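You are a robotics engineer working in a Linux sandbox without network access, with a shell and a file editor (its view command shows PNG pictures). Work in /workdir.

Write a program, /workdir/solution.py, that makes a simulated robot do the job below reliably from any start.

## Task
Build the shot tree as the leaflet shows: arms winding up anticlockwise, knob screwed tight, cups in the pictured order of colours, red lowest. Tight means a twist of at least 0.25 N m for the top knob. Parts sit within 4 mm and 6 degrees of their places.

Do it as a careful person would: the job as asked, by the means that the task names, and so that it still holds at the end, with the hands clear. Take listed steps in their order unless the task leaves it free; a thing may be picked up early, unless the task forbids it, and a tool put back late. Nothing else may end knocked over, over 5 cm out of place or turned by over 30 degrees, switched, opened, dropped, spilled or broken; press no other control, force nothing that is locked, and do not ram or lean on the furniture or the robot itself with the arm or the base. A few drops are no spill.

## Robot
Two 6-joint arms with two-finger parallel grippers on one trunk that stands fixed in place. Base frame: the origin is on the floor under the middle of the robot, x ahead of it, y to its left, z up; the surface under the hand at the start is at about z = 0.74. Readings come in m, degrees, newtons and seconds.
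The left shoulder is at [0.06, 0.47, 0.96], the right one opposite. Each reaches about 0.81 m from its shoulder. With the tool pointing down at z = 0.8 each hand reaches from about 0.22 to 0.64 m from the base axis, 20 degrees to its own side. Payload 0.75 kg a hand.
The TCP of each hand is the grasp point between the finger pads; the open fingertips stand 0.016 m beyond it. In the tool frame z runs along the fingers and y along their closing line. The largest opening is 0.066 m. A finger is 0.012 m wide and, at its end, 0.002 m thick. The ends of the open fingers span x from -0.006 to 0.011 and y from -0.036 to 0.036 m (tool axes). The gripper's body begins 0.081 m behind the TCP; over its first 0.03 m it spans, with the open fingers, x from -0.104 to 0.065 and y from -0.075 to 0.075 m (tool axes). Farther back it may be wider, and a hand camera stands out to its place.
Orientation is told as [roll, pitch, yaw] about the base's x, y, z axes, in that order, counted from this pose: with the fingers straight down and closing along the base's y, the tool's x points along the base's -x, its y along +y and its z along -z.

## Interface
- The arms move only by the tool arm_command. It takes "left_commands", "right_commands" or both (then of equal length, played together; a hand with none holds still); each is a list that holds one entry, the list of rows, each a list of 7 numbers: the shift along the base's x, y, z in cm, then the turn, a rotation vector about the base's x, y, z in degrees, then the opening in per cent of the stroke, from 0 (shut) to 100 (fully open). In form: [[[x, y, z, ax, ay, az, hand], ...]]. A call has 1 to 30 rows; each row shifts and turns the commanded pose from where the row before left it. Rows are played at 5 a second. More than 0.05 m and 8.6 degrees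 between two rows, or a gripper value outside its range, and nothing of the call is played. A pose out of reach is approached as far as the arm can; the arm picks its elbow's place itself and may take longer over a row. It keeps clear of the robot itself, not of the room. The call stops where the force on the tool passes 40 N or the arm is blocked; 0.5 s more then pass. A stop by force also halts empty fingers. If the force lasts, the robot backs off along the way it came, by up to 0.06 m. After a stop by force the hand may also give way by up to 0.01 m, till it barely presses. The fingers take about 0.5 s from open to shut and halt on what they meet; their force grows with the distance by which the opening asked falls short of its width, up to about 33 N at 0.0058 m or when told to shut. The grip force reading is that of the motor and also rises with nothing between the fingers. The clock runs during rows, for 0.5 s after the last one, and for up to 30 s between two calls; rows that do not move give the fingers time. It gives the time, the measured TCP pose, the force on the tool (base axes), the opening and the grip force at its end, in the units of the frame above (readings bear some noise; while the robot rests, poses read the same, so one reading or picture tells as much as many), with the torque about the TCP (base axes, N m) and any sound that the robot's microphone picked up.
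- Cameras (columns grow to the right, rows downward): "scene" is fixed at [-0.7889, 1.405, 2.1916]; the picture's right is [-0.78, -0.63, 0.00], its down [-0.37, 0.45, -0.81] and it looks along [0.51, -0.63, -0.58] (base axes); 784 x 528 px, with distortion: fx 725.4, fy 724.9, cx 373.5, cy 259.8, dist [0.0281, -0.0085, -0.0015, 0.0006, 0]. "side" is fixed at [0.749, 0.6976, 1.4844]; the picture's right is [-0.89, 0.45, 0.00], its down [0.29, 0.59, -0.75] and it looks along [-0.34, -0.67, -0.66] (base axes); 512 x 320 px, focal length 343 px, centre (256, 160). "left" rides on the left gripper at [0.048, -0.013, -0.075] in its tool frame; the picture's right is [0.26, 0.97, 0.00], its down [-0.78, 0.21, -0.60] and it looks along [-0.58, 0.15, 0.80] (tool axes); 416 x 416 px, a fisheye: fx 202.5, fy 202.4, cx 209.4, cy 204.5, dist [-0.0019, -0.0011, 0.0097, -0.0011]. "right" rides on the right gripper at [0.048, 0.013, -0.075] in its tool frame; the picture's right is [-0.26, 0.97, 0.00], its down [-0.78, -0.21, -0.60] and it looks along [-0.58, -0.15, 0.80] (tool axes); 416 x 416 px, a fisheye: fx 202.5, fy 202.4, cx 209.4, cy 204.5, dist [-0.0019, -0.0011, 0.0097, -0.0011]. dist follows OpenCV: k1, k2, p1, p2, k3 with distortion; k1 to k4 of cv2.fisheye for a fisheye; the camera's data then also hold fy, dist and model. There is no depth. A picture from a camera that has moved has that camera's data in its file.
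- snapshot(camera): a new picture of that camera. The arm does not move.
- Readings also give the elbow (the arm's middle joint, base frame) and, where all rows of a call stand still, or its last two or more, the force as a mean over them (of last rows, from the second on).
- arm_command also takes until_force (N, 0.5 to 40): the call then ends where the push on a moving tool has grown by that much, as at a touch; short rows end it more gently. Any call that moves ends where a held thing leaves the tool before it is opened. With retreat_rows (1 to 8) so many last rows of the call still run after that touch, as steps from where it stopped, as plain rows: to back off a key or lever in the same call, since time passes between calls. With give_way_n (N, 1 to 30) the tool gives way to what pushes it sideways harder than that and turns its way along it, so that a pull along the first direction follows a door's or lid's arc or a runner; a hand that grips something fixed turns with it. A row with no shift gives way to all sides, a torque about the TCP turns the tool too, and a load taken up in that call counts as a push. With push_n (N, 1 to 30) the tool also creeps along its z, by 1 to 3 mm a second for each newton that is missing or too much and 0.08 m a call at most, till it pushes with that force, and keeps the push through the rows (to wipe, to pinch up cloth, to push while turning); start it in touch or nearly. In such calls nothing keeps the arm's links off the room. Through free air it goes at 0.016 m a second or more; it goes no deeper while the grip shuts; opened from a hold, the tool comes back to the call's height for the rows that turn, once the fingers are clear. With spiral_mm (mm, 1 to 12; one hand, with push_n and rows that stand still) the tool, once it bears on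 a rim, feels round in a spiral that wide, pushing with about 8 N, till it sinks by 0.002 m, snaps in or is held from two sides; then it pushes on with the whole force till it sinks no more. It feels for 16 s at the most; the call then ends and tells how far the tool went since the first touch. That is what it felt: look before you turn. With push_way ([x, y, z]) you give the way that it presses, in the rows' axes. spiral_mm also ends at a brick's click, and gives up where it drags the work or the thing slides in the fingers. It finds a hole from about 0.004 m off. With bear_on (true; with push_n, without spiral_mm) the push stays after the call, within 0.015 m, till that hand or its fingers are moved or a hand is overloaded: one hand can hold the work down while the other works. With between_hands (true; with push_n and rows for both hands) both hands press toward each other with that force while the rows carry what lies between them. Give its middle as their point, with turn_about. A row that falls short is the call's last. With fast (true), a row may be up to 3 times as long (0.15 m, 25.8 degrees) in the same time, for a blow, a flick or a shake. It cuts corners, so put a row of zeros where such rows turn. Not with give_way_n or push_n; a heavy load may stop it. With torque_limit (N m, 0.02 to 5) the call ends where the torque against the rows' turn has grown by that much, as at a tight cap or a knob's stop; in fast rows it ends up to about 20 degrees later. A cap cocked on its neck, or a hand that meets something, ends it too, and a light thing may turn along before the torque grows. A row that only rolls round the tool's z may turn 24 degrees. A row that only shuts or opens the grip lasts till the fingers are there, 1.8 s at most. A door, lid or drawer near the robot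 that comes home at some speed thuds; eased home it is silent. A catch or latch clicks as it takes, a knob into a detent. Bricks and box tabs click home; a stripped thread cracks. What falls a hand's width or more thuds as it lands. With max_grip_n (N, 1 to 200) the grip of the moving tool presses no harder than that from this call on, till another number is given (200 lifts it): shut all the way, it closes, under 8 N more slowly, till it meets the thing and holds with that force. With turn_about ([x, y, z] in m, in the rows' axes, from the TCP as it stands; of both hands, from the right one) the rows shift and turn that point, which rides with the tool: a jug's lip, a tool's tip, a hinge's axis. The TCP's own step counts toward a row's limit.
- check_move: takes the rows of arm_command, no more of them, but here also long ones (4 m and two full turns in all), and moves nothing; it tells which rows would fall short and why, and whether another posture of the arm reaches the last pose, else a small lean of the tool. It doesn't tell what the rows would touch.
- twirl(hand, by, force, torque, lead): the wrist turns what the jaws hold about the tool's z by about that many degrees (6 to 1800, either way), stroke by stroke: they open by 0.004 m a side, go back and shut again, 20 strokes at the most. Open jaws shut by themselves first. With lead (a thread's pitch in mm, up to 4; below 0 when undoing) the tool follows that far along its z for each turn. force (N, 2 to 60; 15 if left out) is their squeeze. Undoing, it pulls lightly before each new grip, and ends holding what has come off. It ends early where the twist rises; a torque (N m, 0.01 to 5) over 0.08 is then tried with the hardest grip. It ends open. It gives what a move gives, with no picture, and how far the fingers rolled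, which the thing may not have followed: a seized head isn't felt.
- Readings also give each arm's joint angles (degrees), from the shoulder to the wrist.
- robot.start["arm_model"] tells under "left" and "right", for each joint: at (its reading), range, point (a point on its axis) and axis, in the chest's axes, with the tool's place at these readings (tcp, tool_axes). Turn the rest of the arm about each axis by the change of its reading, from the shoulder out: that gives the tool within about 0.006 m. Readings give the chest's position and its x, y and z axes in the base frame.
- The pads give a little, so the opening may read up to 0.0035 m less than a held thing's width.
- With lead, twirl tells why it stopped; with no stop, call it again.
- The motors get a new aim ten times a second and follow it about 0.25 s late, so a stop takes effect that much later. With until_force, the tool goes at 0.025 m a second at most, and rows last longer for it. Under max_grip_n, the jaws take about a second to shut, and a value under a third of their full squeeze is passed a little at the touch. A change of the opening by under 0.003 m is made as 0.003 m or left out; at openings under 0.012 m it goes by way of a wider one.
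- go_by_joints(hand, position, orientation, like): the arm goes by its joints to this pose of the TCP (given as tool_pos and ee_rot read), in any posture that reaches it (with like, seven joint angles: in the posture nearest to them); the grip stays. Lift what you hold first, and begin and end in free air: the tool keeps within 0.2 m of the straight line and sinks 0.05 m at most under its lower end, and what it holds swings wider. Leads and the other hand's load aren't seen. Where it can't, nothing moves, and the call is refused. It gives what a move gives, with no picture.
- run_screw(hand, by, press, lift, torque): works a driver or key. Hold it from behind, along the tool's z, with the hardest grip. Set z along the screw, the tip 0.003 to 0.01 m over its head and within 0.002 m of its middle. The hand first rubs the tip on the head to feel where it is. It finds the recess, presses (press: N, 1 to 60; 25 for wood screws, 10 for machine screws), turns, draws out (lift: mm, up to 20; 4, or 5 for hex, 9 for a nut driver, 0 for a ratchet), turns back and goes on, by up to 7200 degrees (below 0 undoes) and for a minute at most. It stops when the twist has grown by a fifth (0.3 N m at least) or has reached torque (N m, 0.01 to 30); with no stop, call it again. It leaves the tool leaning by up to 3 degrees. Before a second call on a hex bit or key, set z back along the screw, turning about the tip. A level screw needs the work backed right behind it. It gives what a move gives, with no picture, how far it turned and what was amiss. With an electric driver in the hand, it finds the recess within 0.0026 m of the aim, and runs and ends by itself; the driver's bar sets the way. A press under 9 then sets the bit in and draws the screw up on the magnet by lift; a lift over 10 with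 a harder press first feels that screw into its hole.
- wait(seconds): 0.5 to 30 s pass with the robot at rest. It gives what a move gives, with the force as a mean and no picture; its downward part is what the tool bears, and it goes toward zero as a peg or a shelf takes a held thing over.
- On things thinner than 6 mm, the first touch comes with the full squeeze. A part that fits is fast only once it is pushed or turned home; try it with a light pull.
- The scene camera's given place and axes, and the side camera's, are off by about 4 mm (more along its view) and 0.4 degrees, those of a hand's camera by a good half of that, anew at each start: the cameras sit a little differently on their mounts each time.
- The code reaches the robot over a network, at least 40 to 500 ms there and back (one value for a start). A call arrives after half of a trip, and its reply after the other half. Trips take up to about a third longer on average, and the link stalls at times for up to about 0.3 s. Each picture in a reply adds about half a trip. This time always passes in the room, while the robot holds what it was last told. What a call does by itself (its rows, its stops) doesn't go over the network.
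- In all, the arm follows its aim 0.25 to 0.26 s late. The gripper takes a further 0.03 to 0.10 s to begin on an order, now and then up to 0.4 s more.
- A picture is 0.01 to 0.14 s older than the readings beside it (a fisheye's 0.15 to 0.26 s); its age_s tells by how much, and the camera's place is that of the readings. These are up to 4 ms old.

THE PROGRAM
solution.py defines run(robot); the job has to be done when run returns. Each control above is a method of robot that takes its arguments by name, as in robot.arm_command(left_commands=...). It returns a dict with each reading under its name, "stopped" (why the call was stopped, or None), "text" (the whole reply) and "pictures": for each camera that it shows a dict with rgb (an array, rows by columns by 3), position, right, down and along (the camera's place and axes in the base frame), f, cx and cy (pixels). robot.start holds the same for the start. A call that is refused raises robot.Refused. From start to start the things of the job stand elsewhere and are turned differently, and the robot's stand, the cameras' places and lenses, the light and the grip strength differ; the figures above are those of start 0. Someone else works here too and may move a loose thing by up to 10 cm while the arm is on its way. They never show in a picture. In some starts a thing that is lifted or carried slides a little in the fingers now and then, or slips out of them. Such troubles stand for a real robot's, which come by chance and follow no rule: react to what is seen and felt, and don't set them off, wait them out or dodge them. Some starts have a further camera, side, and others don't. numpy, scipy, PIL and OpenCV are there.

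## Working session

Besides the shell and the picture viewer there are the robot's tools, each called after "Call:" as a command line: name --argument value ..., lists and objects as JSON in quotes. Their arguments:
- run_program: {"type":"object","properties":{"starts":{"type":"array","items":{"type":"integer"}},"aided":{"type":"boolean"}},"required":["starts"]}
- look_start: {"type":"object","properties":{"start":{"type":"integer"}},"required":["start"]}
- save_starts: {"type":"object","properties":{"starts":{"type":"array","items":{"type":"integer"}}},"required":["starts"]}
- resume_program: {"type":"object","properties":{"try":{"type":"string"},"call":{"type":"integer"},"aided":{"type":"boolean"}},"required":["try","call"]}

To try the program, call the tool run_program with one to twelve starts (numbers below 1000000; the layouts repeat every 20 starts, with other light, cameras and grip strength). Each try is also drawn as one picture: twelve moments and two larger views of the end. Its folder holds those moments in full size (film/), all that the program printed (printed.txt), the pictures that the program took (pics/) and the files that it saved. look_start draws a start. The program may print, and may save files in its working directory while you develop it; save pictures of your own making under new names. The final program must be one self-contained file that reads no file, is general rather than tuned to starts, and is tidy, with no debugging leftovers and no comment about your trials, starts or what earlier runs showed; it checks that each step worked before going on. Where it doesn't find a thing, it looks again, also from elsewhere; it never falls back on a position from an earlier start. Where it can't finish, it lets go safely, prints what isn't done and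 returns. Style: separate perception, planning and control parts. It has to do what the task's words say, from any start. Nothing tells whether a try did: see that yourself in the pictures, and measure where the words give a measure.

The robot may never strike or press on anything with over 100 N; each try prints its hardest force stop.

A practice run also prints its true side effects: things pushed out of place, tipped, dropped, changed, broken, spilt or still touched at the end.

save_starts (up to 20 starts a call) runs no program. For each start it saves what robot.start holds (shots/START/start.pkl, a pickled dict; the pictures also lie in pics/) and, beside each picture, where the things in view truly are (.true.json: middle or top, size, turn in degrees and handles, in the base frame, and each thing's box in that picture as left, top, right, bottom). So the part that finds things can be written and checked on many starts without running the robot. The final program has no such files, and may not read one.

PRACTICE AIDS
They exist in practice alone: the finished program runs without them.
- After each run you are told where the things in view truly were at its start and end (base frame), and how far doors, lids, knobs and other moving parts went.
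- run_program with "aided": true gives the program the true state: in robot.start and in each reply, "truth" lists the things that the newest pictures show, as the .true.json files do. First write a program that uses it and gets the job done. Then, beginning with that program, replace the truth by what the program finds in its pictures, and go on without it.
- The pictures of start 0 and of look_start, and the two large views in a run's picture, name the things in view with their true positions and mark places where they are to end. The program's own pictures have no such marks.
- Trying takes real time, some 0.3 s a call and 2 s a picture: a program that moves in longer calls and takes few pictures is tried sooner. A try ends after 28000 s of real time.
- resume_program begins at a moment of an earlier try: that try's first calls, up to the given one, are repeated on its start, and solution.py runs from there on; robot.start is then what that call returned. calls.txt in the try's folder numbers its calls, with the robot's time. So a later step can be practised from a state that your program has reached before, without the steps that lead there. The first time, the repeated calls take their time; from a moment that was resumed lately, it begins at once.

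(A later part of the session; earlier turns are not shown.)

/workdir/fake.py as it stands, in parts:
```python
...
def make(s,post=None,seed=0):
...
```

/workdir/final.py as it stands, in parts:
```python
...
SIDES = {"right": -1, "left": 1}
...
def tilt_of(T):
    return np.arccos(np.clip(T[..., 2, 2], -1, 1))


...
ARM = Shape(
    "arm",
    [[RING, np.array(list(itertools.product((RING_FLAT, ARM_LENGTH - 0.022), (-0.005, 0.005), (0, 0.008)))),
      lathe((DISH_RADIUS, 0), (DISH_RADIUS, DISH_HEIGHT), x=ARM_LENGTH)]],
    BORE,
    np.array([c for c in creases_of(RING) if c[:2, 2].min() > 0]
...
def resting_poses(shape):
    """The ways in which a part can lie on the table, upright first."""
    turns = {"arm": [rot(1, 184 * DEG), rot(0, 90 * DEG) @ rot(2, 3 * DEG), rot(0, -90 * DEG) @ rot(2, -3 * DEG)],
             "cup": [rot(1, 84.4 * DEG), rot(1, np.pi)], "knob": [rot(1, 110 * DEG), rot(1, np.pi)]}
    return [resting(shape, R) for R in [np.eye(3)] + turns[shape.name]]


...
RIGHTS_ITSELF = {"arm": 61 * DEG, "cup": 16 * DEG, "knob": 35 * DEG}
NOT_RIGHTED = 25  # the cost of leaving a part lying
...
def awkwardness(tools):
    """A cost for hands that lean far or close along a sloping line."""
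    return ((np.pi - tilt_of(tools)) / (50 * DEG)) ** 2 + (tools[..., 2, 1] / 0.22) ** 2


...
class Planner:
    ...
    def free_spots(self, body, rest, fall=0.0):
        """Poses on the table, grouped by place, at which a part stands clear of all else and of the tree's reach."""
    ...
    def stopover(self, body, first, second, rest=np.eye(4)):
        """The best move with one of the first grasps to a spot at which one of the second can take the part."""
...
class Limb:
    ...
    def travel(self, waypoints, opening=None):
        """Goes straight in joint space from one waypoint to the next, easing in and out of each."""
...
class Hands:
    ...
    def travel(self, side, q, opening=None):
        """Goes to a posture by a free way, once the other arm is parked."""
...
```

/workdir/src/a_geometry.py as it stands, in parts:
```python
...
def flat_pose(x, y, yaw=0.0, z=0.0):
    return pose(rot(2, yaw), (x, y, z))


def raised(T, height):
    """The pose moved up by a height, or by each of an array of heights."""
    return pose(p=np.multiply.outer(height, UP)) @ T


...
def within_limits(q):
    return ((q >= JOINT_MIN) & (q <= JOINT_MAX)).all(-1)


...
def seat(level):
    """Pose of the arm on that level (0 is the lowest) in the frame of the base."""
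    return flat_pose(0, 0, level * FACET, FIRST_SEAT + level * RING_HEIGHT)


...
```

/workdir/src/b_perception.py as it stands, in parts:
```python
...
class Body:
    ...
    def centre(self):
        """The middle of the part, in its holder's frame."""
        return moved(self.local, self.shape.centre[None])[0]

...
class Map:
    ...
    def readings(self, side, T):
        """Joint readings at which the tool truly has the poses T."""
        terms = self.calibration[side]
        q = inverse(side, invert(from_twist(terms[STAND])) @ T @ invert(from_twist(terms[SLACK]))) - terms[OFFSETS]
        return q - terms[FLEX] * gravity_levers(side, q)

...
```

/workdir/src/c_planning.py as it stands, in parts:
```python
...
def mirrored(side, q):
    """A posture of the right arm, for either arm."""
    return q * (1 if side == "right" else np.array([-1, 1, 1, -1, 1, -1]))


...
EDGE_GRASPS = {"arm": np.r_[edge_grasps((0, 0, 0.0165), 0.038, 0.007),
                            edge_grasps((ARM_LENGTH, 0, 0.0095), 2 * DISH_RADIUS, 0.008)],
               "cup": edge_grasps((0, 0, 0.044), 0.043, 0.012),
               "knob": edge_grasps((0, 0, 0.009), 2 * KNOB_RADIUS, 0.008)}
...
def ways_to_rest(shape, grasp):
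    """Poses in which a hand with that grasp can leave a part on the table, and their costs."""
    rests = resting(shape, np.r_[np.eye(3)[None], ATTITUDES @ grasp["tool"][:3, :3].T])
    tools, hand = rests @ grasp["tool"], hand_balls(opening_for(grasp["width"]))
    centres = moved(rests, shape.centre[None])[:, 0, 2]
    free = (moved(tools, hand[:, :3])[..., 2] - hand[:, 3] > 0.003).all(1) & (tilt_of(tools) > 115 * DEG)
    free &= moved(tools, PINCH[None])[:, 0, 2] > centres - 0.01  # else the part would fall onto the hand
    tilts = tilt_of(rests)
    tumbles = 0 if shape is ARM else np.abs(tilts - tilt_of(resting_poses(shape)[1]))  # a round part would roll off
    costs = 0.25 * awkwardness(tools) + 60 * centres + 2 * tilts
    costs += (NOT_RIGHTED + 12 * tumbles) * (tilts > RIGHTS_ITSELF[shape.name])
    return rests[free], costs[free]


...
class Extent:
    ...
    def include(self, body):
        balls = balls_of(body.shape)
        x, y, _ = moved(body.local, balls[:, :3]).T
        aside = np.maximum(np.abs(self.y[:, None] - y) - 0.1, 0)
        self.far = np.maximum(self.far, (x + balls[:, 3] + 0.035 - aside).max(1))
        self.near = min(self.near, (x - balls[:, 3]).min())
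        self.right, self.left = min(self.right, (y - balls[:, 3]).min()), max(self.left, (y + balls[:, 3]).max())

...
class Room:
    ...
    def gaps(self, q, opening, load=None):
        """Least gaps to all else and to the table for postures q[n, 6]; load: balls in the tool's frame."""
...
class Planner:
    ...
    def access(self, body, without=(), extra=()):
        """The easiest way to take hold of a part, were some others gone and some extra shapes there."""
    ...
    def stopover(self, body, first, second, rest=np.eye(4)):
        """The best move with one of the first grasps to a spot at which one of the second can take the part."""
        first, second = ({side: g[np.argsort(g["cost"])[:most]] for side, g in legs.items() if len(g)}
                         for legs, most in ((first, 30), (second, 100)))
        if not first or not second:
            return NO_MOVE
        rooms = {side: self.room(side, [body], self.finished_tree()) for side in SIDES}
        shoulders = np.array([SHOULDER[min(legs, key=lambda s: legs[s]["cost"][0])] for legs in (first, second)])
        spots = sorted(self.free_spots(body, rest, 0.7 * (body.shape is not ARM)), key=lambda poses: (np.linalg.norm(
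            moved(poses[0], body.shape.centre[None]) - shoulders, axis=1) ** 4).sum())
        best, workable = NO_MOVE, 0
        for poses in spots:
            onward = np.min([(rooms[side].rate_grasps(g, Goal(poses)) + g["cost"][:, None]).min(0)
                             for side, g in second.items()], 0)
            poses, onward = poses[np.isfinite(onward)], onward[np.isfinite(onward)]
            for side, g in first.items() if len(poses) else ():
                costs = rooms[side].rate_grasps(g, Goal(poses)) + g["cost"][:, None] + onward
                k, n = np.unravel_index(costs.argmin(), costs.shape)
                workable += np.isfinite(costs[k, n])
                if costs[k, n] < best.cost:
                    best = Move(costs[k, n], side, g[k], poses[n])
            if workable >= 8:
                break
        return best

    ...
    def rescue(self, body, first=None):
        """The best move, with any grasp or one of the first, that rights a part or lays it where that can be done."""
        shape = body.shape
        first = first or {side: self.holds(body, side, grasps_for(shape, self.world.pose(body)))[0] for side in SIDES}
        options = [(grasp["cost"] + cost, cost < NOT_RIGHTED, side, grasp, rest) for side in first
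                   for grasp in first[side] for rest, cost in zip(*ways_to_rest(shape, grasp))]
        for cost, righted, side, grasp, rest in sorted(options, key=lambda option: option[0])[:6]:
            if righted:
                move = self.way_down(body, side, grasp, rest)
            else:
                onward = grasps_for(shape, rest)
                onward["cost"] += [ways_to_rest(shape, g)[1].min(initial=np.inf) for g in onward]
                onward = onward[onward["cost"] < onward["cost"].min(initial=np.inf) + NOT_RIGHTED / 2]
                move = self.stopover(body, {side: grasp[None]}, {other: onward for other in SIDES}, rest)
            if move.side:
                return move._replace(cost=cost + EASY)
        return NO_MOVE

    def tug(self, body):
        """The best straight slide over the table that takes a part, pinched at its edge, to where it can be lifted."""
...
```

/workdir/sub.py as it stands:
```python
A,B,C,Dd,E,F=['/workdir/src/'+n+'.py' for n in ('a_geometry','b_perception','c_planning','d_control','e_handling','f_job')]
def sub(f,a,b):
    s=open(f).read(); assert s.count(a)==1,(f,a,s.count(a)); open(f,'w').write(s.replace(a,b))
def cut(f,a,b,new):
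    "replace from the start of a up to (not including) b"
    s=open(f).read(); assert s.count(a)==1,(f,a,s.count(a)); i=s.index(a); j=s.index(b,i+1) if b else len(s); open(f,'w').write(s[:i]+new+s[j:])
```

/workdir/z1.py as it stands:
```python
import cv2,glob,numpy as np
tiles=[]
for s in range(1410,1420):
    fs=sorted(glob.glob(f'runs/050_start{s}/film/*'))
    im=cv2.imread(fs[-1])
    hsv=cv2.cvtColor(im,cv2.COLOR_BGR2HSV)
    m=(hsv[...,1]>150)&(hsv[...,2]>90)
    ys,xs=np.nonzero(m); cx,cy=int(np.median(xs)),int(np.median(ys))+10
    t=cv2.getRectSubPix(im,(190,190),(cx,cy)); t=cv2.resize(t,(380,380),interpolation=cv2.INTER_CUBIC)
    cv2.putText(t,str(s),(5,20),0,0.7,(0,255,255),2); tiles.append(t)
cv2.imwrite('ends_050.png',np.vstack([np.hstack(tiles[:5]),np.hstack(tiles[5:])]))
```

```bash
cd /workdir && python3 - <<'E'
from sub import *
sub(C,'''        spots = sorted(self.free_spots(body, rest, 0.7 * (body.shape is not ARM)), key=lambda poses: (np.linalg.norm(
''','''        room_to_roll = 0.0 if body.shape is ARM else 0.7
        spots = sorted(self.free_spots(body, rest, room_to_roll), key=lambda poses: (np.linalg.norm(
''')
sub(C,'''    tumbles = 0 if shape is ARM else np.abs(tilts - tilt_of(resting_poses(shape)[1]))  # a round part would roll off
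    costs = 0.25 * awkwardness(tools) + 60 * centres + 2 * tilts
    costs += (NOT_RIGHTED + 12 * tumbles) * (tilts > RIGHTS_ITSELF[shape.name])
''','''    # A round part that is left lying has to be laid down as it will lie, or it tumbles away.
    tumbles = 0 if shape is ARM else np.abs(tilts - tilt_of(resting_poses(shape)[1]))
    costs = 0.25 * awkwardness(tools) + 60 * centres + 2 * tilts
    costs += (NOT_RIGHTED + 12 * tumbles) * (tilts > RIGHTS_ITSELF[shape.name])
''')
sub(C,'''                onward = onward[onward["cost"] < onward["cost"].min(initial=np.inf) + NOT_RIGHTED / 2]
                move = self.stopover(body, {side: grasp[None]}, {other: onward for other in SIDES}, rest)
''','''                righting = onward[onward["cost"] < onward["cost"].min(initial=np.inf) + NOT_RIGHTED / 2]
                move = self.stopover(body, {side: grasp[None]}, {other: righting for other in SIDES}, rest)
''')
E
python3 build.py | grep -v " top$"; diff old/final_055.py final.py; (timeout 280 python3 fake.py "range(0,10)" > fk_a.txt 2>&1 & timeout 280 python3 fake.py "range(10,20)" > fk_b.txt 2>&1; wait); cat fk_a.txt fk_b.txt | cut -c1-70; grep -c "FAILED\|!!\|Error" fk_a.txt fk_b.txt
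```

```text
once only: []
lines 2357 long: []
960c960
<              "cup": [rot(1, 84.4 * DEG), rot(1, np.pi)], "knob": [rot(1, 110 * DEG), rot(1, np.pi)]}
---
>              "cup": [rot(1, 84.4 * DEG), rot(1, np.pi)], "knob": [rot(1, 114 * DEG), rot(1, np.pi)]}
1174c1174,1177
<     costs = 0.25 * awkwardness(tools) + 60 * centres + 2 * tilts + NOT_RIGHTED * (tilts > RIGHTS_ITSELF[shape.name])
---
>     # A round part that is left lying has to be laid down as it will lie, or it tumbles away.
>     tumbles = 0 if shape is ARM else np.abs(tilts - tilt_of(resting_poses(shape)[1]))
>     costs = 0.25 * awkwardness(tools) + 60 * centres + 2 * tilts
>     costs += (NOT_RIGHTED + 12 * tumbles) * (tilts > RIGHTS_ITSELF[shape.name])
1421c1424,1425
<         spots = sorted(self.free_spots(body, rest), key=lambda poses: (np.linalg.norm(
---
>         room_to_roll = 0.0 if body.shape is ARM else 0.7
>         spots = sorted(self.free_spots(body, rest, room_to_roll), key=lambda poses: (np.linalg.norm(
1460c1464,1465
<                 move = self.stopover(body, {side: grasp[None]}, {other: onward for other in SIDES}, rest)
---
>                 righting = onward[onward["cost"] < onward["cost"].min(initial=np.inf) + NOT_RIGHTED / 2]
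>                 move = self.stopover(body, {side: grasp[None]}, {other: righting for other in SIDES}, rest)
0 [ 0.47 -0.01] 90 calls 402 cpu 13 armL0.5 armR0.5 armL0.6 armR0.5 ar
1 [ 0.47 -0.01] 90 calls 388 cpu 18 armL0.6 armR0.8 armL0.7 armR0.5 ar
2 [ 0.41 -0.01] 180 calls 398 cpu 19 armR3.4 > armR0.5 armR0.5 armL0.5
3 [ 0.41 -0.01] 180 calls 388 cpu 18 armR0.5 armR0.5 armR0.5 armL0.5 a
4 [ 0.41 -0.06] 90 calls 396 cpu 18 armR0.0 > armL0.5 armR0.5 armR0.5 
5 [ 0.47 -0.06] 90 calls 407 cpu 19 armR0.5 armR0.5 armR0.5 armR0.5 ar
6 [ 0.47 -0.01] 90 calls 385 cpu 16 armL0.5 armR0.8 armL0.8 armR0.5 ar
7 [ 0.47 -0.11] 135 calls 411 cpu 19 armR0.3 > armR0.5 armR0.5 armR0.5
8 [ 0.47 -0.01] 90 calls 410 cpu 19 armL0.5 armR0.5 armR0.5 armL0.6 ar
9 [ 0.41 -0.06] 90 calls 419 cpu 18 purR0.0 > armR0.8 > armR0.5 armR0.
10 [ 0.47 -0.01] 90 calls 406 cpu 16 armR2.6 > armL0.6 armL0.5 armR0.5
11 [ 0.52 -0.11] 135 calls 388 cpu 16 armR3.0 > armR0.5 armR0.5 armR0.
12 [ 0.47 -0.11] 135 calls 428 cpu 16 knoR0.0 > armR0.5 armR0.5 armR0.
13 [ 0.47 -0.01] 90 calls 415 cpu 19 armR0.7 > armL0.6 armR0.5 armR0.5
14 [ 0.47 -0.01] 90 calls 387 cpu 17 armL0.6 armL0.5 armR0.5 armR0.5 a
15 [ 0.47 -0.01] 90 calls 405 cpu 19 armL0.5 armR0.5 armR0.5 armR0.5 a
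16 [ 0.47 -0.11] 135 calls 422 cpu 18 armR0.3 > armR0.5 armR0.5 armR0.
17 [ 0.47 -0.06] 90 calls 390 cpu 15 armR0.5 armR0.7 armR0.9 armR0.3 >
18 [ 0.52 -0.11] 135 calls 425 cpu 16 armR0.5 armR0.5 armR0.5 armR0.5 
19 [ 0.47 -0.06] 90 calls 391 cpu 14 armR0.5 armR0.5 armR0.5 armR0.5 a
fk_a.txt:0
fk_b.txt:0
```

```bash
cd /workdir && cp final.py solution.py && cp final.py old/final_058.py && cp -r src old/src_058 && grep -n "open(\|trace(\|import " solution.py | head -20
```

```text
8:import itertools
9:from collections import Counter, namedtuple
10:from functools import partial
12:import cv2
13:import numpy as np
14:from scipy.optimize import least_squares
15:from scipy.sparse.csgraph import dijkstra
16:from scipy.spatial import ConvexHull
17:from scipy.spatial.transform import Rotation
792:        unsure = np.sqrt(np.trace(self.doubt[body.slot, body.slot][:3, :3]))
```

Call:
run_program --starts '[1600,1602,1603,1605,1608,1609,1610,1613,1616,1619]'

```text
start 1600: the program ran to its end; ended at 1493 s after 812 calls; force stops 0; side effects: none; picture: runs/058_start1600/film.png
truly, at the start (base frame, m): tree arm middle [0.305, 0.145, 0.75], turned 78.0 degrees; red shot cup middle [0.278, -0.439, 0.768], turned -15.0 degrees; tree arm middle [0.301, -0.27, 0.75], turned -52.0 degrees; orange shot cup middle [0.51, 0.302, 0.768], turned 92.0 degrees; tree arm middle [0.416, 0.19, 0.75], turned -120.0 degrees; yellow shot cup middle [0.608, -0.299, 0.768], turned 170.0 degrees; tree arm middle [0.409, -0.276, 0.75], turned -96.0 degrees; green shot cup middle [0.347, 0.368, 0.768], turned -111.0 degrees; tree arm middle [0.621, 0.023, 0.75], turned -72.0 degrees; teal shot cup middle [0.376, -0.423, 0.768], turned 168.0 degrees; tree arm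 middle [0.528, -0.207, 0.75], turned 90.0 degrees; blue shot cup middle [0.651, 0.315, 0.768], turned 21.0 degrees; tree arm middle [0.586, 0.186, 0.75], turned 117.0 degrees; purple shot cup middle [0.466, -0.401, 0.768], turned 168.0 degrees; tree arm middle [0.603, -0.139, 0.75], turned 86.0 degrees; pink shot cup middle [0.437, 0.42, 0.768], turned 134.0 degrees
truly, at the end (base frame, m): tree arm middle [0.517, -0.012, 0.91], turned -3.0 degrees; red shot cup middle [0.468, 0.089, 0.806], turned -120.0 degrees; tree arm middle [0.428, -0.045, 0.847], turned -137.0 degrees; orange shot cup middle [0.397, 0.061, 0.827], turned -45.0 degrees; tree arm middle [0.466, 0.042, 0.784], turned 89.0 degrees; yellow shot cup middle [0.367, -0.009, 0.848], turned 141.0 degrees; tree arm middle [0.414, -0.009, 0.826], turned 179.0 degrees; green shot cup middle [0.393, -0.078, 0.869], turned 158.0 degrees; tree arm middle [0.5, -0.048, 0.889], turned -48.0 degrees; teal shot cup middle [0.462, -0.109, 0.89], turned 106.0 degrees; tree arm middle [0.43, 0.027, 0.805], turned 134.0 degrees; blue shot cup middle [0.532, -0.081, 0.911], turned 64.0 degrees; tree arm middle [0.503, 0.025, 0.931], turned 42.0 degrees; purple shot cup middle [0.563, -0.013, 0.932], turned 163.0 degrees; tree arm middle [0.464, -0.061, 0.868], turned -92.0 degrees; pink shot cup middle [0.539, 0.057, 0.953], turned 42.0 degrees
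Setback: the left hand is held up
Setback: the arm is not where it was
The shot tree is built.

start 1602: the program ran to its end; ended at 567 s after 305 calls; force stops 0; side effects: none; picture: runs/058_start1602/film.png
truly, at the start (base frame, m): tree arm middle [0.324, 0.214, 0.75], turned 90.0 degrees; red shot cup middle [0.546, -0.305, 0.768], turned -178.0 degrees; tree arm middle [0.284, -0.173, 0.75], turned -92.0 degrees; orange shot cup middle [0.378, 0.448, 0.768], turned -2.0 degrees; tree arm middle [0.404, 0.248, 0.75], turned 86.0 degrees; yellow shot cup middle [0.477, -0.422, 0.768], turned 109.0 degrees; tree arm middle [0.424, -0.211, 0.75], turned -56.0 degrees; green shot cup middle [0.33, 0.379, 0.768], turned -73.0 degrees; tree arm middle [0.502, 0.181, 0.75], turned 91.0 degrees; teal shot cup middle [0.634, -0.236, 0.768], turned -47.0 degrees; tree arm middle [0.639, 0.039, 0.75], turned -164.0 degrees; blue shot cup middle [0.495, 0.456, 0.768], turned -133.0 degrees; tree arm middle [0.749, 0.325, 0.75], turned -23.0 degrees; purple shot cup middle [0.373, -0.448, 0.768], turned 105.0 degrees; tree arm middle [0.674, 0.178, 0.75], turned 29.0 degrees; pink shot cup middle [0.576, 0.288, 0.768], turned -122.0 degrees
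truly, at the end (base frame, m): tree arm middle [0.429, -0.047, 0.847], turned -134.0 degrees; red shot cup middle [0.546, -0.305, 0.768], turned -178.0 degrees; tree arm middle [0.414, -0.011, 0.826], turned -179.0 degrees; orange shot cup middle [0.378, 0.448, 0.768], turned -2.0 degrees; tree arm middle [0.517, -0.01, 0.91], turned 0.0 degrees; yellow shot cup middle [0.477, -0.422, 0.768], turned 109.0 degrees; tree arm middle [0.428, 0.026, 0.805], turned 136.0 degrees; green shot cup middle [0.33, 0.379, 0.768], turned -73.0 degrees; tree arm middle [0.465, 0.041, 0.784], turned 90.0 degrees; teal shot cup middle [0.634, -0.236, 0.768], turned -47.0 degrees; tree arm middle [0.734, 0.029, 0.75], turned -165.0 degrees; blue shot cup middle [0.495, 0.456, 0.768], turned -133.0 degrees; tree arm middle [0.466, -0.062, 0.868], turned -90.0 degrees; purple shot cup middle [0.373, -0.448, 0.768], turned 105.0 degrees; tree arm middle [0.502, -0.046, 0.889], turned -45.0 degrees; pink shot cup middle [0.576, 0.288, 0.768], turned -122.0 degrees
Setback: the arm is not where it was
Setback: no way to take the arm to its place
Setback: no way to take the arm to its place
Setback: no way to take the arm to its place
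Setback: no way to take the arm to its place
Setback: no way to take the arm to its place
Setback: no way to take the arm to its place
Setback: no way to take the arm to its place
Setback: no way to take the arm to its place
Not done: arm 8 on the post, knob on the stud, knob tight, red cup in its dish, orange cup in its dish, yellow cup in its dish, green cup in its dish, teal cup in its dish, blue cup in its dish, purple cup in its dish, pink cup in its dish

start 1603: the program ran to its end; ended at 1718 s after 786 calls; force stops 0; side effects: none; picture: runs/058_start1603/film.png
truly, at the start (base frame, m): tree arm middle [0.531, 0.466, 0.75], turned -10.0 degrees; red shot cup middle [0.326, -0.337, 0.768], turned 44.0 degrees; tree arm middle [0.301, -0.17, 0.75], turned 100.0 degrees; orange shot cup middle [0.353, 0.327, 0.768], turned -166.0 degrees; tree arm middle [0.497, 0.187, 0.75], turned 180.0 degrees; yellow shot cup middle [0.64, -0.306, 0.768], turned 135.0 degrees; tree arm middle [0.392, -0.221, 0.75], turned -90.0 degrees; green shot cup middle [0.514, 0.272, 0.768], turned -33.0 degrees; tree arm middle [0.624, 0.049, 0.75], turned 98.0 degrees; teal shot cup middle [0.562, -0.331, 0.768], turned 158.0 degrees; tree arm middle [0.502, -0.203, 0.75], turned -79.0 degrees; blue shot cup middle [0.715, 0.393, 0.768], turned 38.0 degrees; tree arm middle [0.68, 0.196, 0.75], turned 35.0 degrees; purple shot cup middle [0.459, -0.498, 0.768], turned -66.0 degrees; tree arm middle [0.607, -0.173, 0.75], turned 99.0 degrees; pink shot cup middle [0.311, 0.435, 0.768], turned -18.0 degrees
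truly, at the end (base frame, m): tree arm middle [0.517, -0.013, 0.91], turned -2.0 degrees; red shot cup middle [0.469, 0.086, 0.806], turned -45.0 degrees; tree arm middle [0.414, -0.01, 0.826], turned 180.0 degrees; orange shot cup middle [0.396, 0.058, 0.827], turned 30.0 degrees; tree arm middle [0.465, -0.062, 0.868], turned -91.0 degrees; yellow shot cup middle [0.368, -0.009, 0.848], turned 135.0 degrees; tree arm middle [0.467, 0.041, 0.784], turned 89.0 degrees; green shot cup middle [0.396, -0.079, 0.869], turned -106.0 degrees; tree arm middle [0.504, 0.024, 0.931], turned 42.0 degrees; teal shot cup middle [0.465, -0.109, 0.89], turned 157.0 degrees; tree arm middle [0.429, -0.047, 0.847], turned -136.0 degrees; blue shot cup middle [0.532, -0.083, 0.911], turned 53.0 degrees; tree arm middle [0.501, -0.049, 0.889], turned -47.0 degrees; purple shot cup middle [0.565, -0.015, 0.932], turned 141.0 degrees; tree arm middle [0.429, 0.026, 0.805], turned 135.0 degrees; pink shot cup middle [0.539, 0.055, 0.953], turned -140.0 degrees
The shot tree is built.

start 1605: the program ran to its end; ended at 1532 s after 804 calls; force stops 0; side effects: none; picture: runs/058_start1605/film.png
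truly, at the start (base frame, m): tree arm middle [0.307, -0.034, 0.75], turned -117.0 degrees; red shot cup middle [0.313, -0.499, 0.768], turned 66.0 degrees; tree arm middle [0.465, -0.276, 0.75], turned -68.0 degrees; orange shot cup middle [0.289, 0.236, 0.768], turned -87.0 degrees; tree arm middle [0.516, 0.229, 0.75], turned -7.0 degrees; yellow shot cup middle [0.507, -0.422, 0.768], turned -35.0 degrees; tree arm middle [0.356, -0.301, 0.75], turned -79.0 degrees; green shot cup middle [0.531, 0.119, 0.768], turned -58.0 degrees; tree arm middle [0.664, 0.171, 0.75], turned -103.0 degrees; teal shot cup middle [0.498, -0.515, 0.768], turned -97.0 degrees; tree arm middle [0.623, -0.003, 0.75], turned 82.0 degrees; blue shot cup middle [0.474, 0.307, 0.768], turned 16.0 degrees; tree arm middle [0.541, 0.439, 0.75], turned -164.0 degrees; purple shot cup middle [0.396, -0.505, 0.768], turned -132.0 degrees; tree arm middle [0.568, -0.279, 0.75], turned -91.0 degrees; pink shot cup middle [0.299, 0.092, 0.768], turned 165.0 degrees
truly, at the end (base frame, m): tree arm middle [0.502, -0.097, 0.847], turned -45.0 degrees; red shot cup middle [0.368, -0.061, 0.806], turned 156.0 degrees; tree arm middle [0.414, -0.061, 0.784], turned -180.0 degrees; orange shot cup middle [0.397, -0.13, 0.827], turned 152.0 degrees; tree arm middle [0.503, -0.025, 0.889], turned 44.0 degrees; yellow shot cup middle [0.467, -0.159, 0.848], turned -79.0 degrees; tree arm middle [0.466, -0.112, 0.826], turned -90.0 degrees; green shot cup middle [0.535, -0.129, 0.869], turned 121.0 degrees; tree arm middle [0.467, -0.009, 0.91], turned 89.0 degrees; teal shot cup middle [0.564, -0.06, 0.89], turned 142.0 degrees; tree arm middle [0.43, -0.024, 0.931], turned 134.0 degrees; blue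 shot cup middle [0.537, 0.006, 0.911], turned -61.0 degrees; tree arm middle [0.517, -0.061, 0.868], turned -1.0 degrees; purple shot cup middle [0.468, 0.038, 0.932], turned 76.0 degrees; tree arm middle [0.429, -0.097, 0.805], turned -135.0 degrees; pink shot cup middle [0.399, 0.011, 0.953], turned 177.0 degrees
The shot tree is built.

start 1608: the program ran to its end; ended at 1504 s after 710 calls; force stops 0; side effects: none; picture: runs/058_start1608/film.png
truly, at the start (base frame, m): tree arm middle [0.495, 0.404, 0.75], turned 98.0 degrees; red shot cup middle [0.561, -0.229, 0.768], turned 177.0 degrees; tree arm middle [0.332, -0.419, 0.75], turned 3.0 degrees; orange shot cup middle [0.328, 0.339, 0.768], turned -80.0 degrees; tree arm middle [0.636, 0.416, 0.75], turned 103.0 degrees; yellow shot cup middle [0.328, -0.282, 0.768], turned 56.0 degrees; tree arm middle [0.513, -0.128, 0.75], turned 2.0 degrees; green shot cup middle [0.409, 0.264, 0.768], turned 58.0 degrees; tree arm middle [0.485, 0.192, 0.75], turned 87.0 degrees; teal shot cup middle [0.639, -0.299, 0.768], turned -25.0 degrees; tree arm middle [0.452, -0.213, 0.75], turned -22.0 degrees; blue shot cup middle [0.613, 0.242, 0.768], turned -132.0 degrees; tree arm middle [0.623, 0.101, 0.75], turned -65.0 degrees; purple shot cup middle [0.502, -0.372, 0.768], turned -4.0 degrees; tree arm middle [0.64, -0.18, 0.75], turned 78.0 degrees; pink shot cup middle [0.383, 0.125, 0.768], turned 174.0 degrees
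truly, at the end (base frame, m): tree arm middle [0.464, -0.062, 0.868], turned -91.0 degrees; red shot cup middle [0.467, 0.088, 0.806], turned -168.0 degrees; tree arm middle [0.414, -0.009, 0.826], turned 179.0 degrees; orange shot cup middle [0.397, 0.059, 0.827], turned 115.0 degrees; tree arm middle [0.501, -0.048, 0.889], turned -47.0 degrees; yellow shot cup middle [0.368, -0.007, 0.848], turned -51.0 degrees; tree arm middle [0.517, -0.012, 0.91], turned -2.0 degrees; green shot cup middle [0.394, -0.079, 0.869], turned -19.0 degrees; tree arm middle [0.466, 0.041, 0.784], turned 89.0 degrees; teal shot cup middle [0.465, -0.108, 0.89], turned -26.0 degrees; tree arm middle [0.429, 0.026, 0.805], turned 134.0 degrees; blue shot cup middle [0.533, -0.082, 0.911], turned -104.0 degrees; tree arm middle [0.428, -0.046, 0.847], turned -136.0 degrees; purple shot cup middle [0.565, -0.013, 0.932], turned -5.0 degrees; tree arm middle [0.503, 0.025, 0.931], turned 43.0 degrees; pink shot cup middle [0.538, 0.055, 0.953], turned -143.0 degrees
The shot tree is built.

start 1609: the program ran to its end; ended at 1312 s after 658 calls; force stops 0; side effects: none; picture: runs/058_start1609/film.png
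truly, at the start (base frame, m): tree arm middle [0.26, -0.119, 0.75], turned -114.0 degrees; red shot cup middle [0.392, -0.548, 0.768], turned -44.0 degrees; tree arm middle [0.272, -0.334, 0.75], turned -96.0 degrees; orange shot cup middle [0.501, 0.292, 0.768], turned -30.0 degrees; tree arm middle [0.316, 0.112, 0.75], turned 145.0 degrees; yellow shot cup middle [0.604, -0.429, 0.768], turned 47.0 degrees; tree arm middle [0.356, -0.231, 0.75], turned -93.0 degrees; green shot cup middle [0.311, 0.246, 0.768], turned -142.0 degrees; tree arm middle [0.428, 0.382, 0.75], turned -168.0 degrees; teal shot cup middle [0.499, -0.419, 0.768], turned -177.0 degrees; tree arm middle [0.547, -0.211, 0.75], turned 103.0 degrees; blue shot cup middle [0.555, 0.182, 0.768], turned 88.0 degrees; tree arm middle [0.662, 0.109, 0.75], turned -106.0 degrees; purple shot cup middle [0.43, -0.198, 0.768], turned -81.0 degrees; tree arm middle [0.612, -0.036, 0.75], turned -169.0 degrees; pink shot cup middle [0.296, 0.385, 0.768], turned -91.0 degrees
truly, at the end (base frame, m): tree arm middle [0.379, -0.024, 0.805], turned 135.0 degrees; red shot cup middle [0.414, 0.037, 0.806], turned 103.0 degrees; tree arm middle [0.379, -0.096, 0.847], turned -136.0 degrees; orange shot cup middle [0.347, 0.009, 0.827], turned -165.0 degrees; tree arm middle [0.467, -0.061, 0.91], turned -2.0 degrees; yellow shot cup middle [0.319, -0.059, 0.848], turned -48.0 degrees; tree arm middle [0.415, -0.008, 0.784], turned 90.0 degrees; green shot cup middle [0.345, -0.13, 0.869], turned 157.0 degrees; tree arm middle [0.415, -0.111, 0.868], turned -91.0 degrees; teal shot cup middle [0.415, -0.157, 0.89], turned 123.0 degrees; tree arm middle [0.364, -0.059, 0.826], turned 180.0 degrees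; blue shot cup middle [0.484, -0.131, 0.911], turned 87.0 degrees; tree arm middle [0.453, -0.024, 0.931], turned 43.0 degrees; purple shot cup middle [0.514, -0.062, 0.932], turned -144.0 degrees; tree arm middle [0.451, -0.097, 0.889], turned -47.0 degrees; pink shot cup middle [0.487, 0.007, 0.953], turned 131.0 degrees
The shot tree is built.

start 1610: the program ran to its end; ended at 1436 s after 739 calls; force stops 0; side effects: none; picture: runs/058_start1610/film.png
truly, at the start (base frame, m): tree arm middle [0.301, 0.194, 0.75], turned 77.0 degrees; red shot cup middle [0.547, -0.14, 0.768], turned 2.0 degrees; tree arm middle [0.288, -0.229, 0.75], turned -101.0 degrees; orange shot cup middle [0.383, 0.357, 0.768], turned 122.0 degrees; tree arm middle [0.394, 0.207, 0.75], turned 87.0 degrees; yellow shot cup middle [0.52, -0.447, 0.768], turned 77.0 degrees; tree arm middle [0.42, -0.187, 0.75], turned -87.0 degrees; green shot cup middle [0.482, 0.401, 0.768], turned 178.0 degrees; tree arm middle [0.524, 0.216, 0.75], turned -178.0 degrees; teal shot cup middle [0.502, -0.231, 0.768], turned -31.0 degrees; tree arm middle [0.546, -0.321, 0.75], turned 11.0 degrees; blue shot cup middle [0.568, 0.423, 0.768], turned -3.0 degrees; tree arm middle [0.625, 0.114, 0.75], turned 177.0 degrees; purple shot cup middle [0.384, -0.332, 0.768], turned -176.0 degrees; tree arm middle [0.633, -0.012, 0.75], turned 63.0 degrees; pink shot cup middle [0.616, 0.335, 0.768], turned 142.0 degrees
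truly, at the end (base frame, m): tree arm middle [0.429, 0.026, 0.805], turned 135.0 degrees; red shot cup middle [0.467, 0.087, 0.806], turned -72.0 degrees; tree arm middle [0.501, -0.048, 0.889], turned -46.0 degrees; orange shot cup middle [0.396, 0.06, 0.827], turned -42.0 degrees; tree arm middle [0.466, 0.041, 0.784], turned 90.0 degrees; yellow shot cup middle [0.368, -0.008, 0.848], turned 17.0 degrees; tree arm middle [0.414, -0.01, 0.826], turned 180.0 degrees; green shot cup middle [0.397, -0.08, 0.869], turned 86.0 degrees; tree arm middle [0.517, -0.012, 0.91], turned -2.0 degrees; teal shot cup middle [0.466, -0.108, 0.89], turned -30.0 degrees; tree arm middle [0.429, -0.047, 0.847], turned -135.0 degrees; blue shot cup middle [0.533, -0.081, 0.911], turned -4.0 degrees; tree arm middle [0.503, 0.025, 0.931], turned 43.0 degrees; purple shot cup middle [0.564, -0.013, 0.932], turned 168.0 degrees; tree arm middle [0.465, -0.062, 0.868], turned -91.0 degrees; pink shot cup middle [0.538, 0.056, 0.953], turned 49.0 degrees
Setback: the arm is not where it was
Setback: the arm slipped out of the left hand
The shot tree is built.

start 1613: the program ran to its end; ended at 1485 s after 817 calls; force stops 0; side effects: none; picture: runs/058_start1613/film.png
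truly, at the start (base frame, m): tree arm middle [0.332, 0.288, 0.75], turned 23.0 degrees; red shot cup middle [0.429, -0.375, 0.768], turned 9.0 degrees; tree arm middle [0.307, -0.153, 0.75], turned 66.0 degrees; orange shot cup middle [0.308, 0.407, 0.768], turned -117.0 degrees; tree arm middle [0.318, 0.035, 0.75], turned -78.0 degrees; yellow shot cup middle [0.56, -0.429, 0.768], turned 56.0 degrees; tree arm middle [0.417, -0.217, 0.75], turned -91.0 degrees; green shot cup middle [0.468, 0.37, 0.768], turned -164.0 degrees; tree arm middle [0.489, 0.219, 0.75], turned 91.0 degrees; teal shot cup middle [0.429, -0.499, 0.768], turned -28.0 degrees; tree arm middle [0.532, -0.248, 0.75], turned -114.0 degrees; blue shot cup middle [0.545, 0.406, 0.768], turned 86.0 degrees; tree arm middle [0.609, 0.268, 0.75], turned -44.0 degrees; purple shot cup middle [0.34, -0.33, 0.768], turned 157.0 degrees; tree arm middle [0.648, -0.031, 0.75], turned 50.0 degrees; pink shot cup middle [0.655, 0.14, 0.768], turned 44.0 degrees
truly, at the end (base frame, m): tree arm middle [0.517, -0.012, 0.91], turned -2.0 degrees; red shot cup middle [0.465, 0.088, 0.806], turned -17.0 degrees; tree arm middle [0.414, -0.01, 0.826], turned 180.0 degrees; orange shot cup middle [0.397, 0.058, 0.827], turned 62.0 degrees; tree arm middle [0.465, 0.041, 0.784], turned 90.0 degrees; yellow shot cup middle [0.368, -0.009, 0.848], turned 26.0 degrees; tree arm middle [0.429, 0.026, 0.805], turned 135.0 degrees; green shot cup middle [0.395, -0.08, 0.869], turned 106.0 degrees; tree arm middle [0.464, -0.062, 0.868], turned -91.0 degrees; teal shot cup middle [0.465, -0.108, 0.89], turned -74.0 degrees; tree arm middle [0.428, -0.046, 0.847], turned -136.0 degrees; blue shot cup middle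 [0.533, -0.082, 0.911], turned 157.0 degrees; tree arm middle [0.501, -0.048, 0.889], turned -47.0 degrees; purple shot cup middle [0.564, -0.013, 0.932], turned 139.0 degrees; tree arm middle [0.502, 0.026, 0.931], turned 43.0 degrees; pink shot cup middle [0.537, 0.056, 0.953], turned 29.0 degrees
Setback: the arm is not where it was
Setback: the right hand is held up
Setback: the arm slipped out of the left hand
The shot tree is built.

start 1616: the program ran to its end; ended at 1596 s after 733 calls; force stops 0; side effects: none; picture: runs/058_start1616/film.png
truly, at the start (base frame, m): tree arm middle [0.291, 0.192, 0.75], turned -68.0 degrees; red shot cup middle [0.304, -0.469, 0.768], turned -131.0 degrees; tree arm middle [0.313, -0.24, 0.75], turned 77.0 degrees; orange shot cup middle [0.515, 0.326, 0.768], turned -41.0 degrees; tree arm middle [0.402, 0.096, 0.75], turned 87.0 degrees; yellow shot cup middle [0.629, -0.514, 0.768], turned 74.0 degrees; tree arm middle [0.407, -0.285, 0.75], turned -96.0 degrees; green shot cup middle [0.415, 0.36, 0.768], turned 50.0 degrees; tree arm middle [0.5, 0.126, 0.75], turned -120.0 degrees; teal shot cup middle [0.403, -0.471, 0.768], turned -154.0 degrees; tree arm middle [0.496, -0.319, 0.75], turned -86.0 degrees; blue shot cup middle [0.547, 0.009, 0.768], turned -5.0 degrees; tree arm middle [0.665, -0.136, 0.75], turned 23.0 degrees; purple shot cup middle [0.428, -0.59, 0.768], turned 28.0 degrees; tree arm middle [0.621, -0.272, 0.75], turned 77.0 degrees; pink shot cup middle [0.667, 0.345, 0.768], turned 115.0 degrees
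truly, at the end (base frame, m): tree arm middle [0.467, -0.058, 0.931], turned 88.0 degrees; red shot cup middle [0.394, -0.04, 0.806], turned 110.0 degrees; tree arm middle [0.429, -0.146, 0.826], turned -135.0 degrees; orange shot cup middle [0.368, -0.11, 0.827], turned -145.0 degrees; tree arm middle [0.517, -0.111, 0.889], turned -2.0 degrees; yellow shot cup middle [0.396, -0.179, 0.848], turned 44.0 degrees; tree arm middle [0.429, -0.073, 0.784], turned 135.0 degrees; green shot cup middle [0.465, -0.207, 0.869], turned -40.0 degrees; tree arm middle [0.503, -0.074, 0.91], turned 43.0 degrees; teal shot cup middle [0.535, -0.18, 0.89], turned -169.0 degrees; tree arm middle [0.414, -0.11, 0.805], turned -180.0 degrees; blue shot cup middle [0.564, -0.112, 0.911], turned 77.0 degrees; tree arm middle [0.465, -0.161, 0.847], turned -91.0 degrees; purple shot cup middle [0.538, -0.042, 0.932], turned -168.0 degrees; tree arm middle [0.501, -0.147, 0.868], turned -46.0 degrees; pink shot cup middle [0.47, -0.012, 0.953], turned 53.0 degrees
The shot tree is built.

start 1619: the program ran to its end; ended at 1470 s after 790 calls; force stops 0; side effects: none; picture: runs/058_start1619/film.png
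truly, at the start (base frame, m): tree arm middle [0.291, 0.208, 0.75], turned 95.0 degrees; red shot cup middle [0.308, -0.353, 0.768], turned -102.0 degrees; tree arm middle [0.282, -0.052, 0.75], turned 113.0 degrees; orange shot cup middle [0.468, 0.137, 0.768], turned 45.0 degrees; tree arm middle [0.472, 0.27, 0.75], turned 161.0 degrees; yellow shot cup middle [0.608, -0.307, 0.768], turned -174.0 degrees; tree arm middle [0.37, -0.228, 0.75], turned -73.0 degrees; green shot cup middle [0.308, 0.448, 0.768], turned -35.0 degrees; tree arm middle [0.703, 0.352, 0.75], turned 154.0 degrees; teal shot cup middle [0.504, -0.404, 0.768], turned -2.0 degrees; tree arm middle [0.494, -0.269, 0.75], turned -50.0 degrees; blue shot cup middle [0.709, 0.155, 0.768], turned -100.0 degrees; tree arm middle [0.583, 0.082, 0.75], turned -92.0 degrees; purple shot cup middle [0.406, -0.5, 0.768], turned 46.0 degrees; tree arm middle [0.617, -0.126, 0.75], turned -82.0 degrees; pink shot cup middle [0.474, 0.451, 0.768], turned 153.0 degrees
truly, at the end (base frame, m): tree arm middle [0.51, -0.011, 0.91], turned -11.0 degrees; red shot cup middle [0.475, 0.096, 0.806], turned -171.0 degrees; tree arm middle [0.467, 0.05, 0.784], turned 81.0 degrees; orange shot cup middle [0.403, 0.077, 0.827], turned -83.0 degrees; tree arm middle [0.488, -0.044, 0.889], turned -56.0 degrees; yellow shot cup middle [0.363, 0.015, 0.848], turned 176.0 degrees; tree arm middle [0.429, 0.04, 0.805], turned 126.0 degrees; green shot cup middle [0.379, -0.058, 0.869], turned -149.0 degrees; tree arm middle [0.502, 0.028, 0.931], turned 34.0 degrees; teal shot cup middle [0.442, -0.098, 0.89], turned -72.0 degrees; tree arm middle [0.408, 0.007, 0.826], turned 171.0 degrees; blue shot cup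 middle [0.515, -0.082, 0.911], turned 128.0 degrees; tree arm middle [0.417, -0.031, 0.847], turned -144.0 degrees; purple shot cup middle [0.556, -0.018, 0.932], turned -38.0 degrees; tree arm middle [0.45, -0.052, 0.868], turned -100.0 degrees; pink shot cup middle [0.541, 0.054, 0.953], turned 53.0 degrees
The shot tree is built.
```

```bash
cd /workdir && sed -e 's/range(1410,1420)/(1600,1602,1603,1605,1608,1609,1610,1613,1616,1619)/; s/050/058/g' z1.py > z1b.py && python3 z1b.py && cat > n6.py <<'E'
import fake,numpy as np
P=fake.P; D=P.DEG
R,j=fake.make(2,post=(0.465,-0.01)); W=j.world
for h,L in j.hands.limbs.items(): L.travel([P.mirrored(h,P.PARK)]); W.move(h,L.q)
for b in W.bodies: j.planner.extent.include(b)
j.tree.local=j.tree.local@P.flat_pose(0,0,90*D)
b=min(j.arms,key=lambda a:np.linalg.norm(a.centre()[:2]-(0.639,0.039)))
for l,a in enumerate([a for a in j.arms if a is not b]): a.holder=j.tree; a.local=P.seat(l); j.stack.append(a)
j.knob.local=P.flat_pose(0.3,-0.3)
for back in (0,0.005,0.01,0.015,0.02,0.025,0.03,0.04,0.05):
    b.local=P.flat_pose(0.734-back,0.029,-165*D)@P.flat_pose(-0.0515,0); j.planner.extent.include(b)
    T=b.local; out=[]
    for side in P.SIDES:
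        g=P.EDGE_GRASPS['arm']; tools=T@g['tool']
        q=W.readings(side,P.raised(tools,np.linspace(0,P.LOW_LIFT,4)[:,None])); ok=P.within_limits(q).all(0)
        room=j.planner.room(side,[b]); gt,gz=room.gaps(q[0][ok],0.06) if ok.any() else (np.zeros(0),)*2
        out.append((side,int(ok.sum()),int((gz>0.002).sum()),int(((gz>0.002)&(gt>0.003)).sum())))
    print(back,out,'access',j.planner.access(b).cost,'tug',j.planner.tug(b).cost)
E
python3 n6.py; grep -n "def within_limits" -B3 -A8 src/a_geometry.py; grep -n "^JOINT_M\|^PINCH\|^SHOULDER" -A1 src/a_geometry.py
```

```text
0 [('right', 0, 0, 0), ('left', 0, 0, 0)] access inf tug inf
0.005 [('right', 0, 0, 0), ('left', 0, 0, 0)] access inf tug inf
0.01 [('right', 0, 0, 0), ('left', 0, 0, 0)] access inf tug inf
0.015 [('right', 0, 0, 0), ('left', 0, 0, 0)] access inf tug inf
0.02 [('right', 0, 0, 0), ('left', 0, 0, 0)] access inf tug inf
0.025 [('right', 0, 0, 0), ('left', 0, 0, 0)] access inf tug inf
0.03 [('right', 0, 0, 0), ('left', 0, 0, 0)] access inf tug inf
0.04 [('right', 0, 0, 0), ('left', 24, 11, 9)] access inf tug 11.486362064284577
0.05 [('right', 0, 0, 0), ('left', 107, 54, 37)] access inf tug 6.774897869593774
166-                     np.arctan2(M[..., 0, 1], M[..., 0, 2])], -1)
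167-
168-
169:def within_limits(q):
170-    return ((q >= JOINT_MIN) & (q <= JOINT_MAX)).all(-1)
171-
172-
173-def gravity_levers(side, q):
174-    """How strongly the arm's weight loads each joint, as lever lengths."""
175-    elbow, wrist, tool = forward(side, q)
176-    out = rot(2, q[..., 0])[..., 0]
177-    forearm = unit(wrist - elbow)
132:SHOULDER = {side: np.array([0.06, 0.47 * sign, 0.96 - TABLE_HEIGHT]) for side, sign in SIDES.items()}
133-UPPER_ARM, ELBOW_KINK = np.hypot(0.3, 0.05955), np.arctan2(0.05955, 0.3)
--
135:JOINT_MIN = np.array([-110, -95, 25, -150, 12, -171]) * DEG
136:JOINT_MAX = np.array([110, 70, 168, 150, 122, 171]) * DEG
137-FINGERS_DOWN = np.diag([-1.0, 1.0, -1.0])
--
141:PINCH = np.array([0.004, 0.0, 0.012])  # where the fingertips touch a thing, in the tool frame
142-
```

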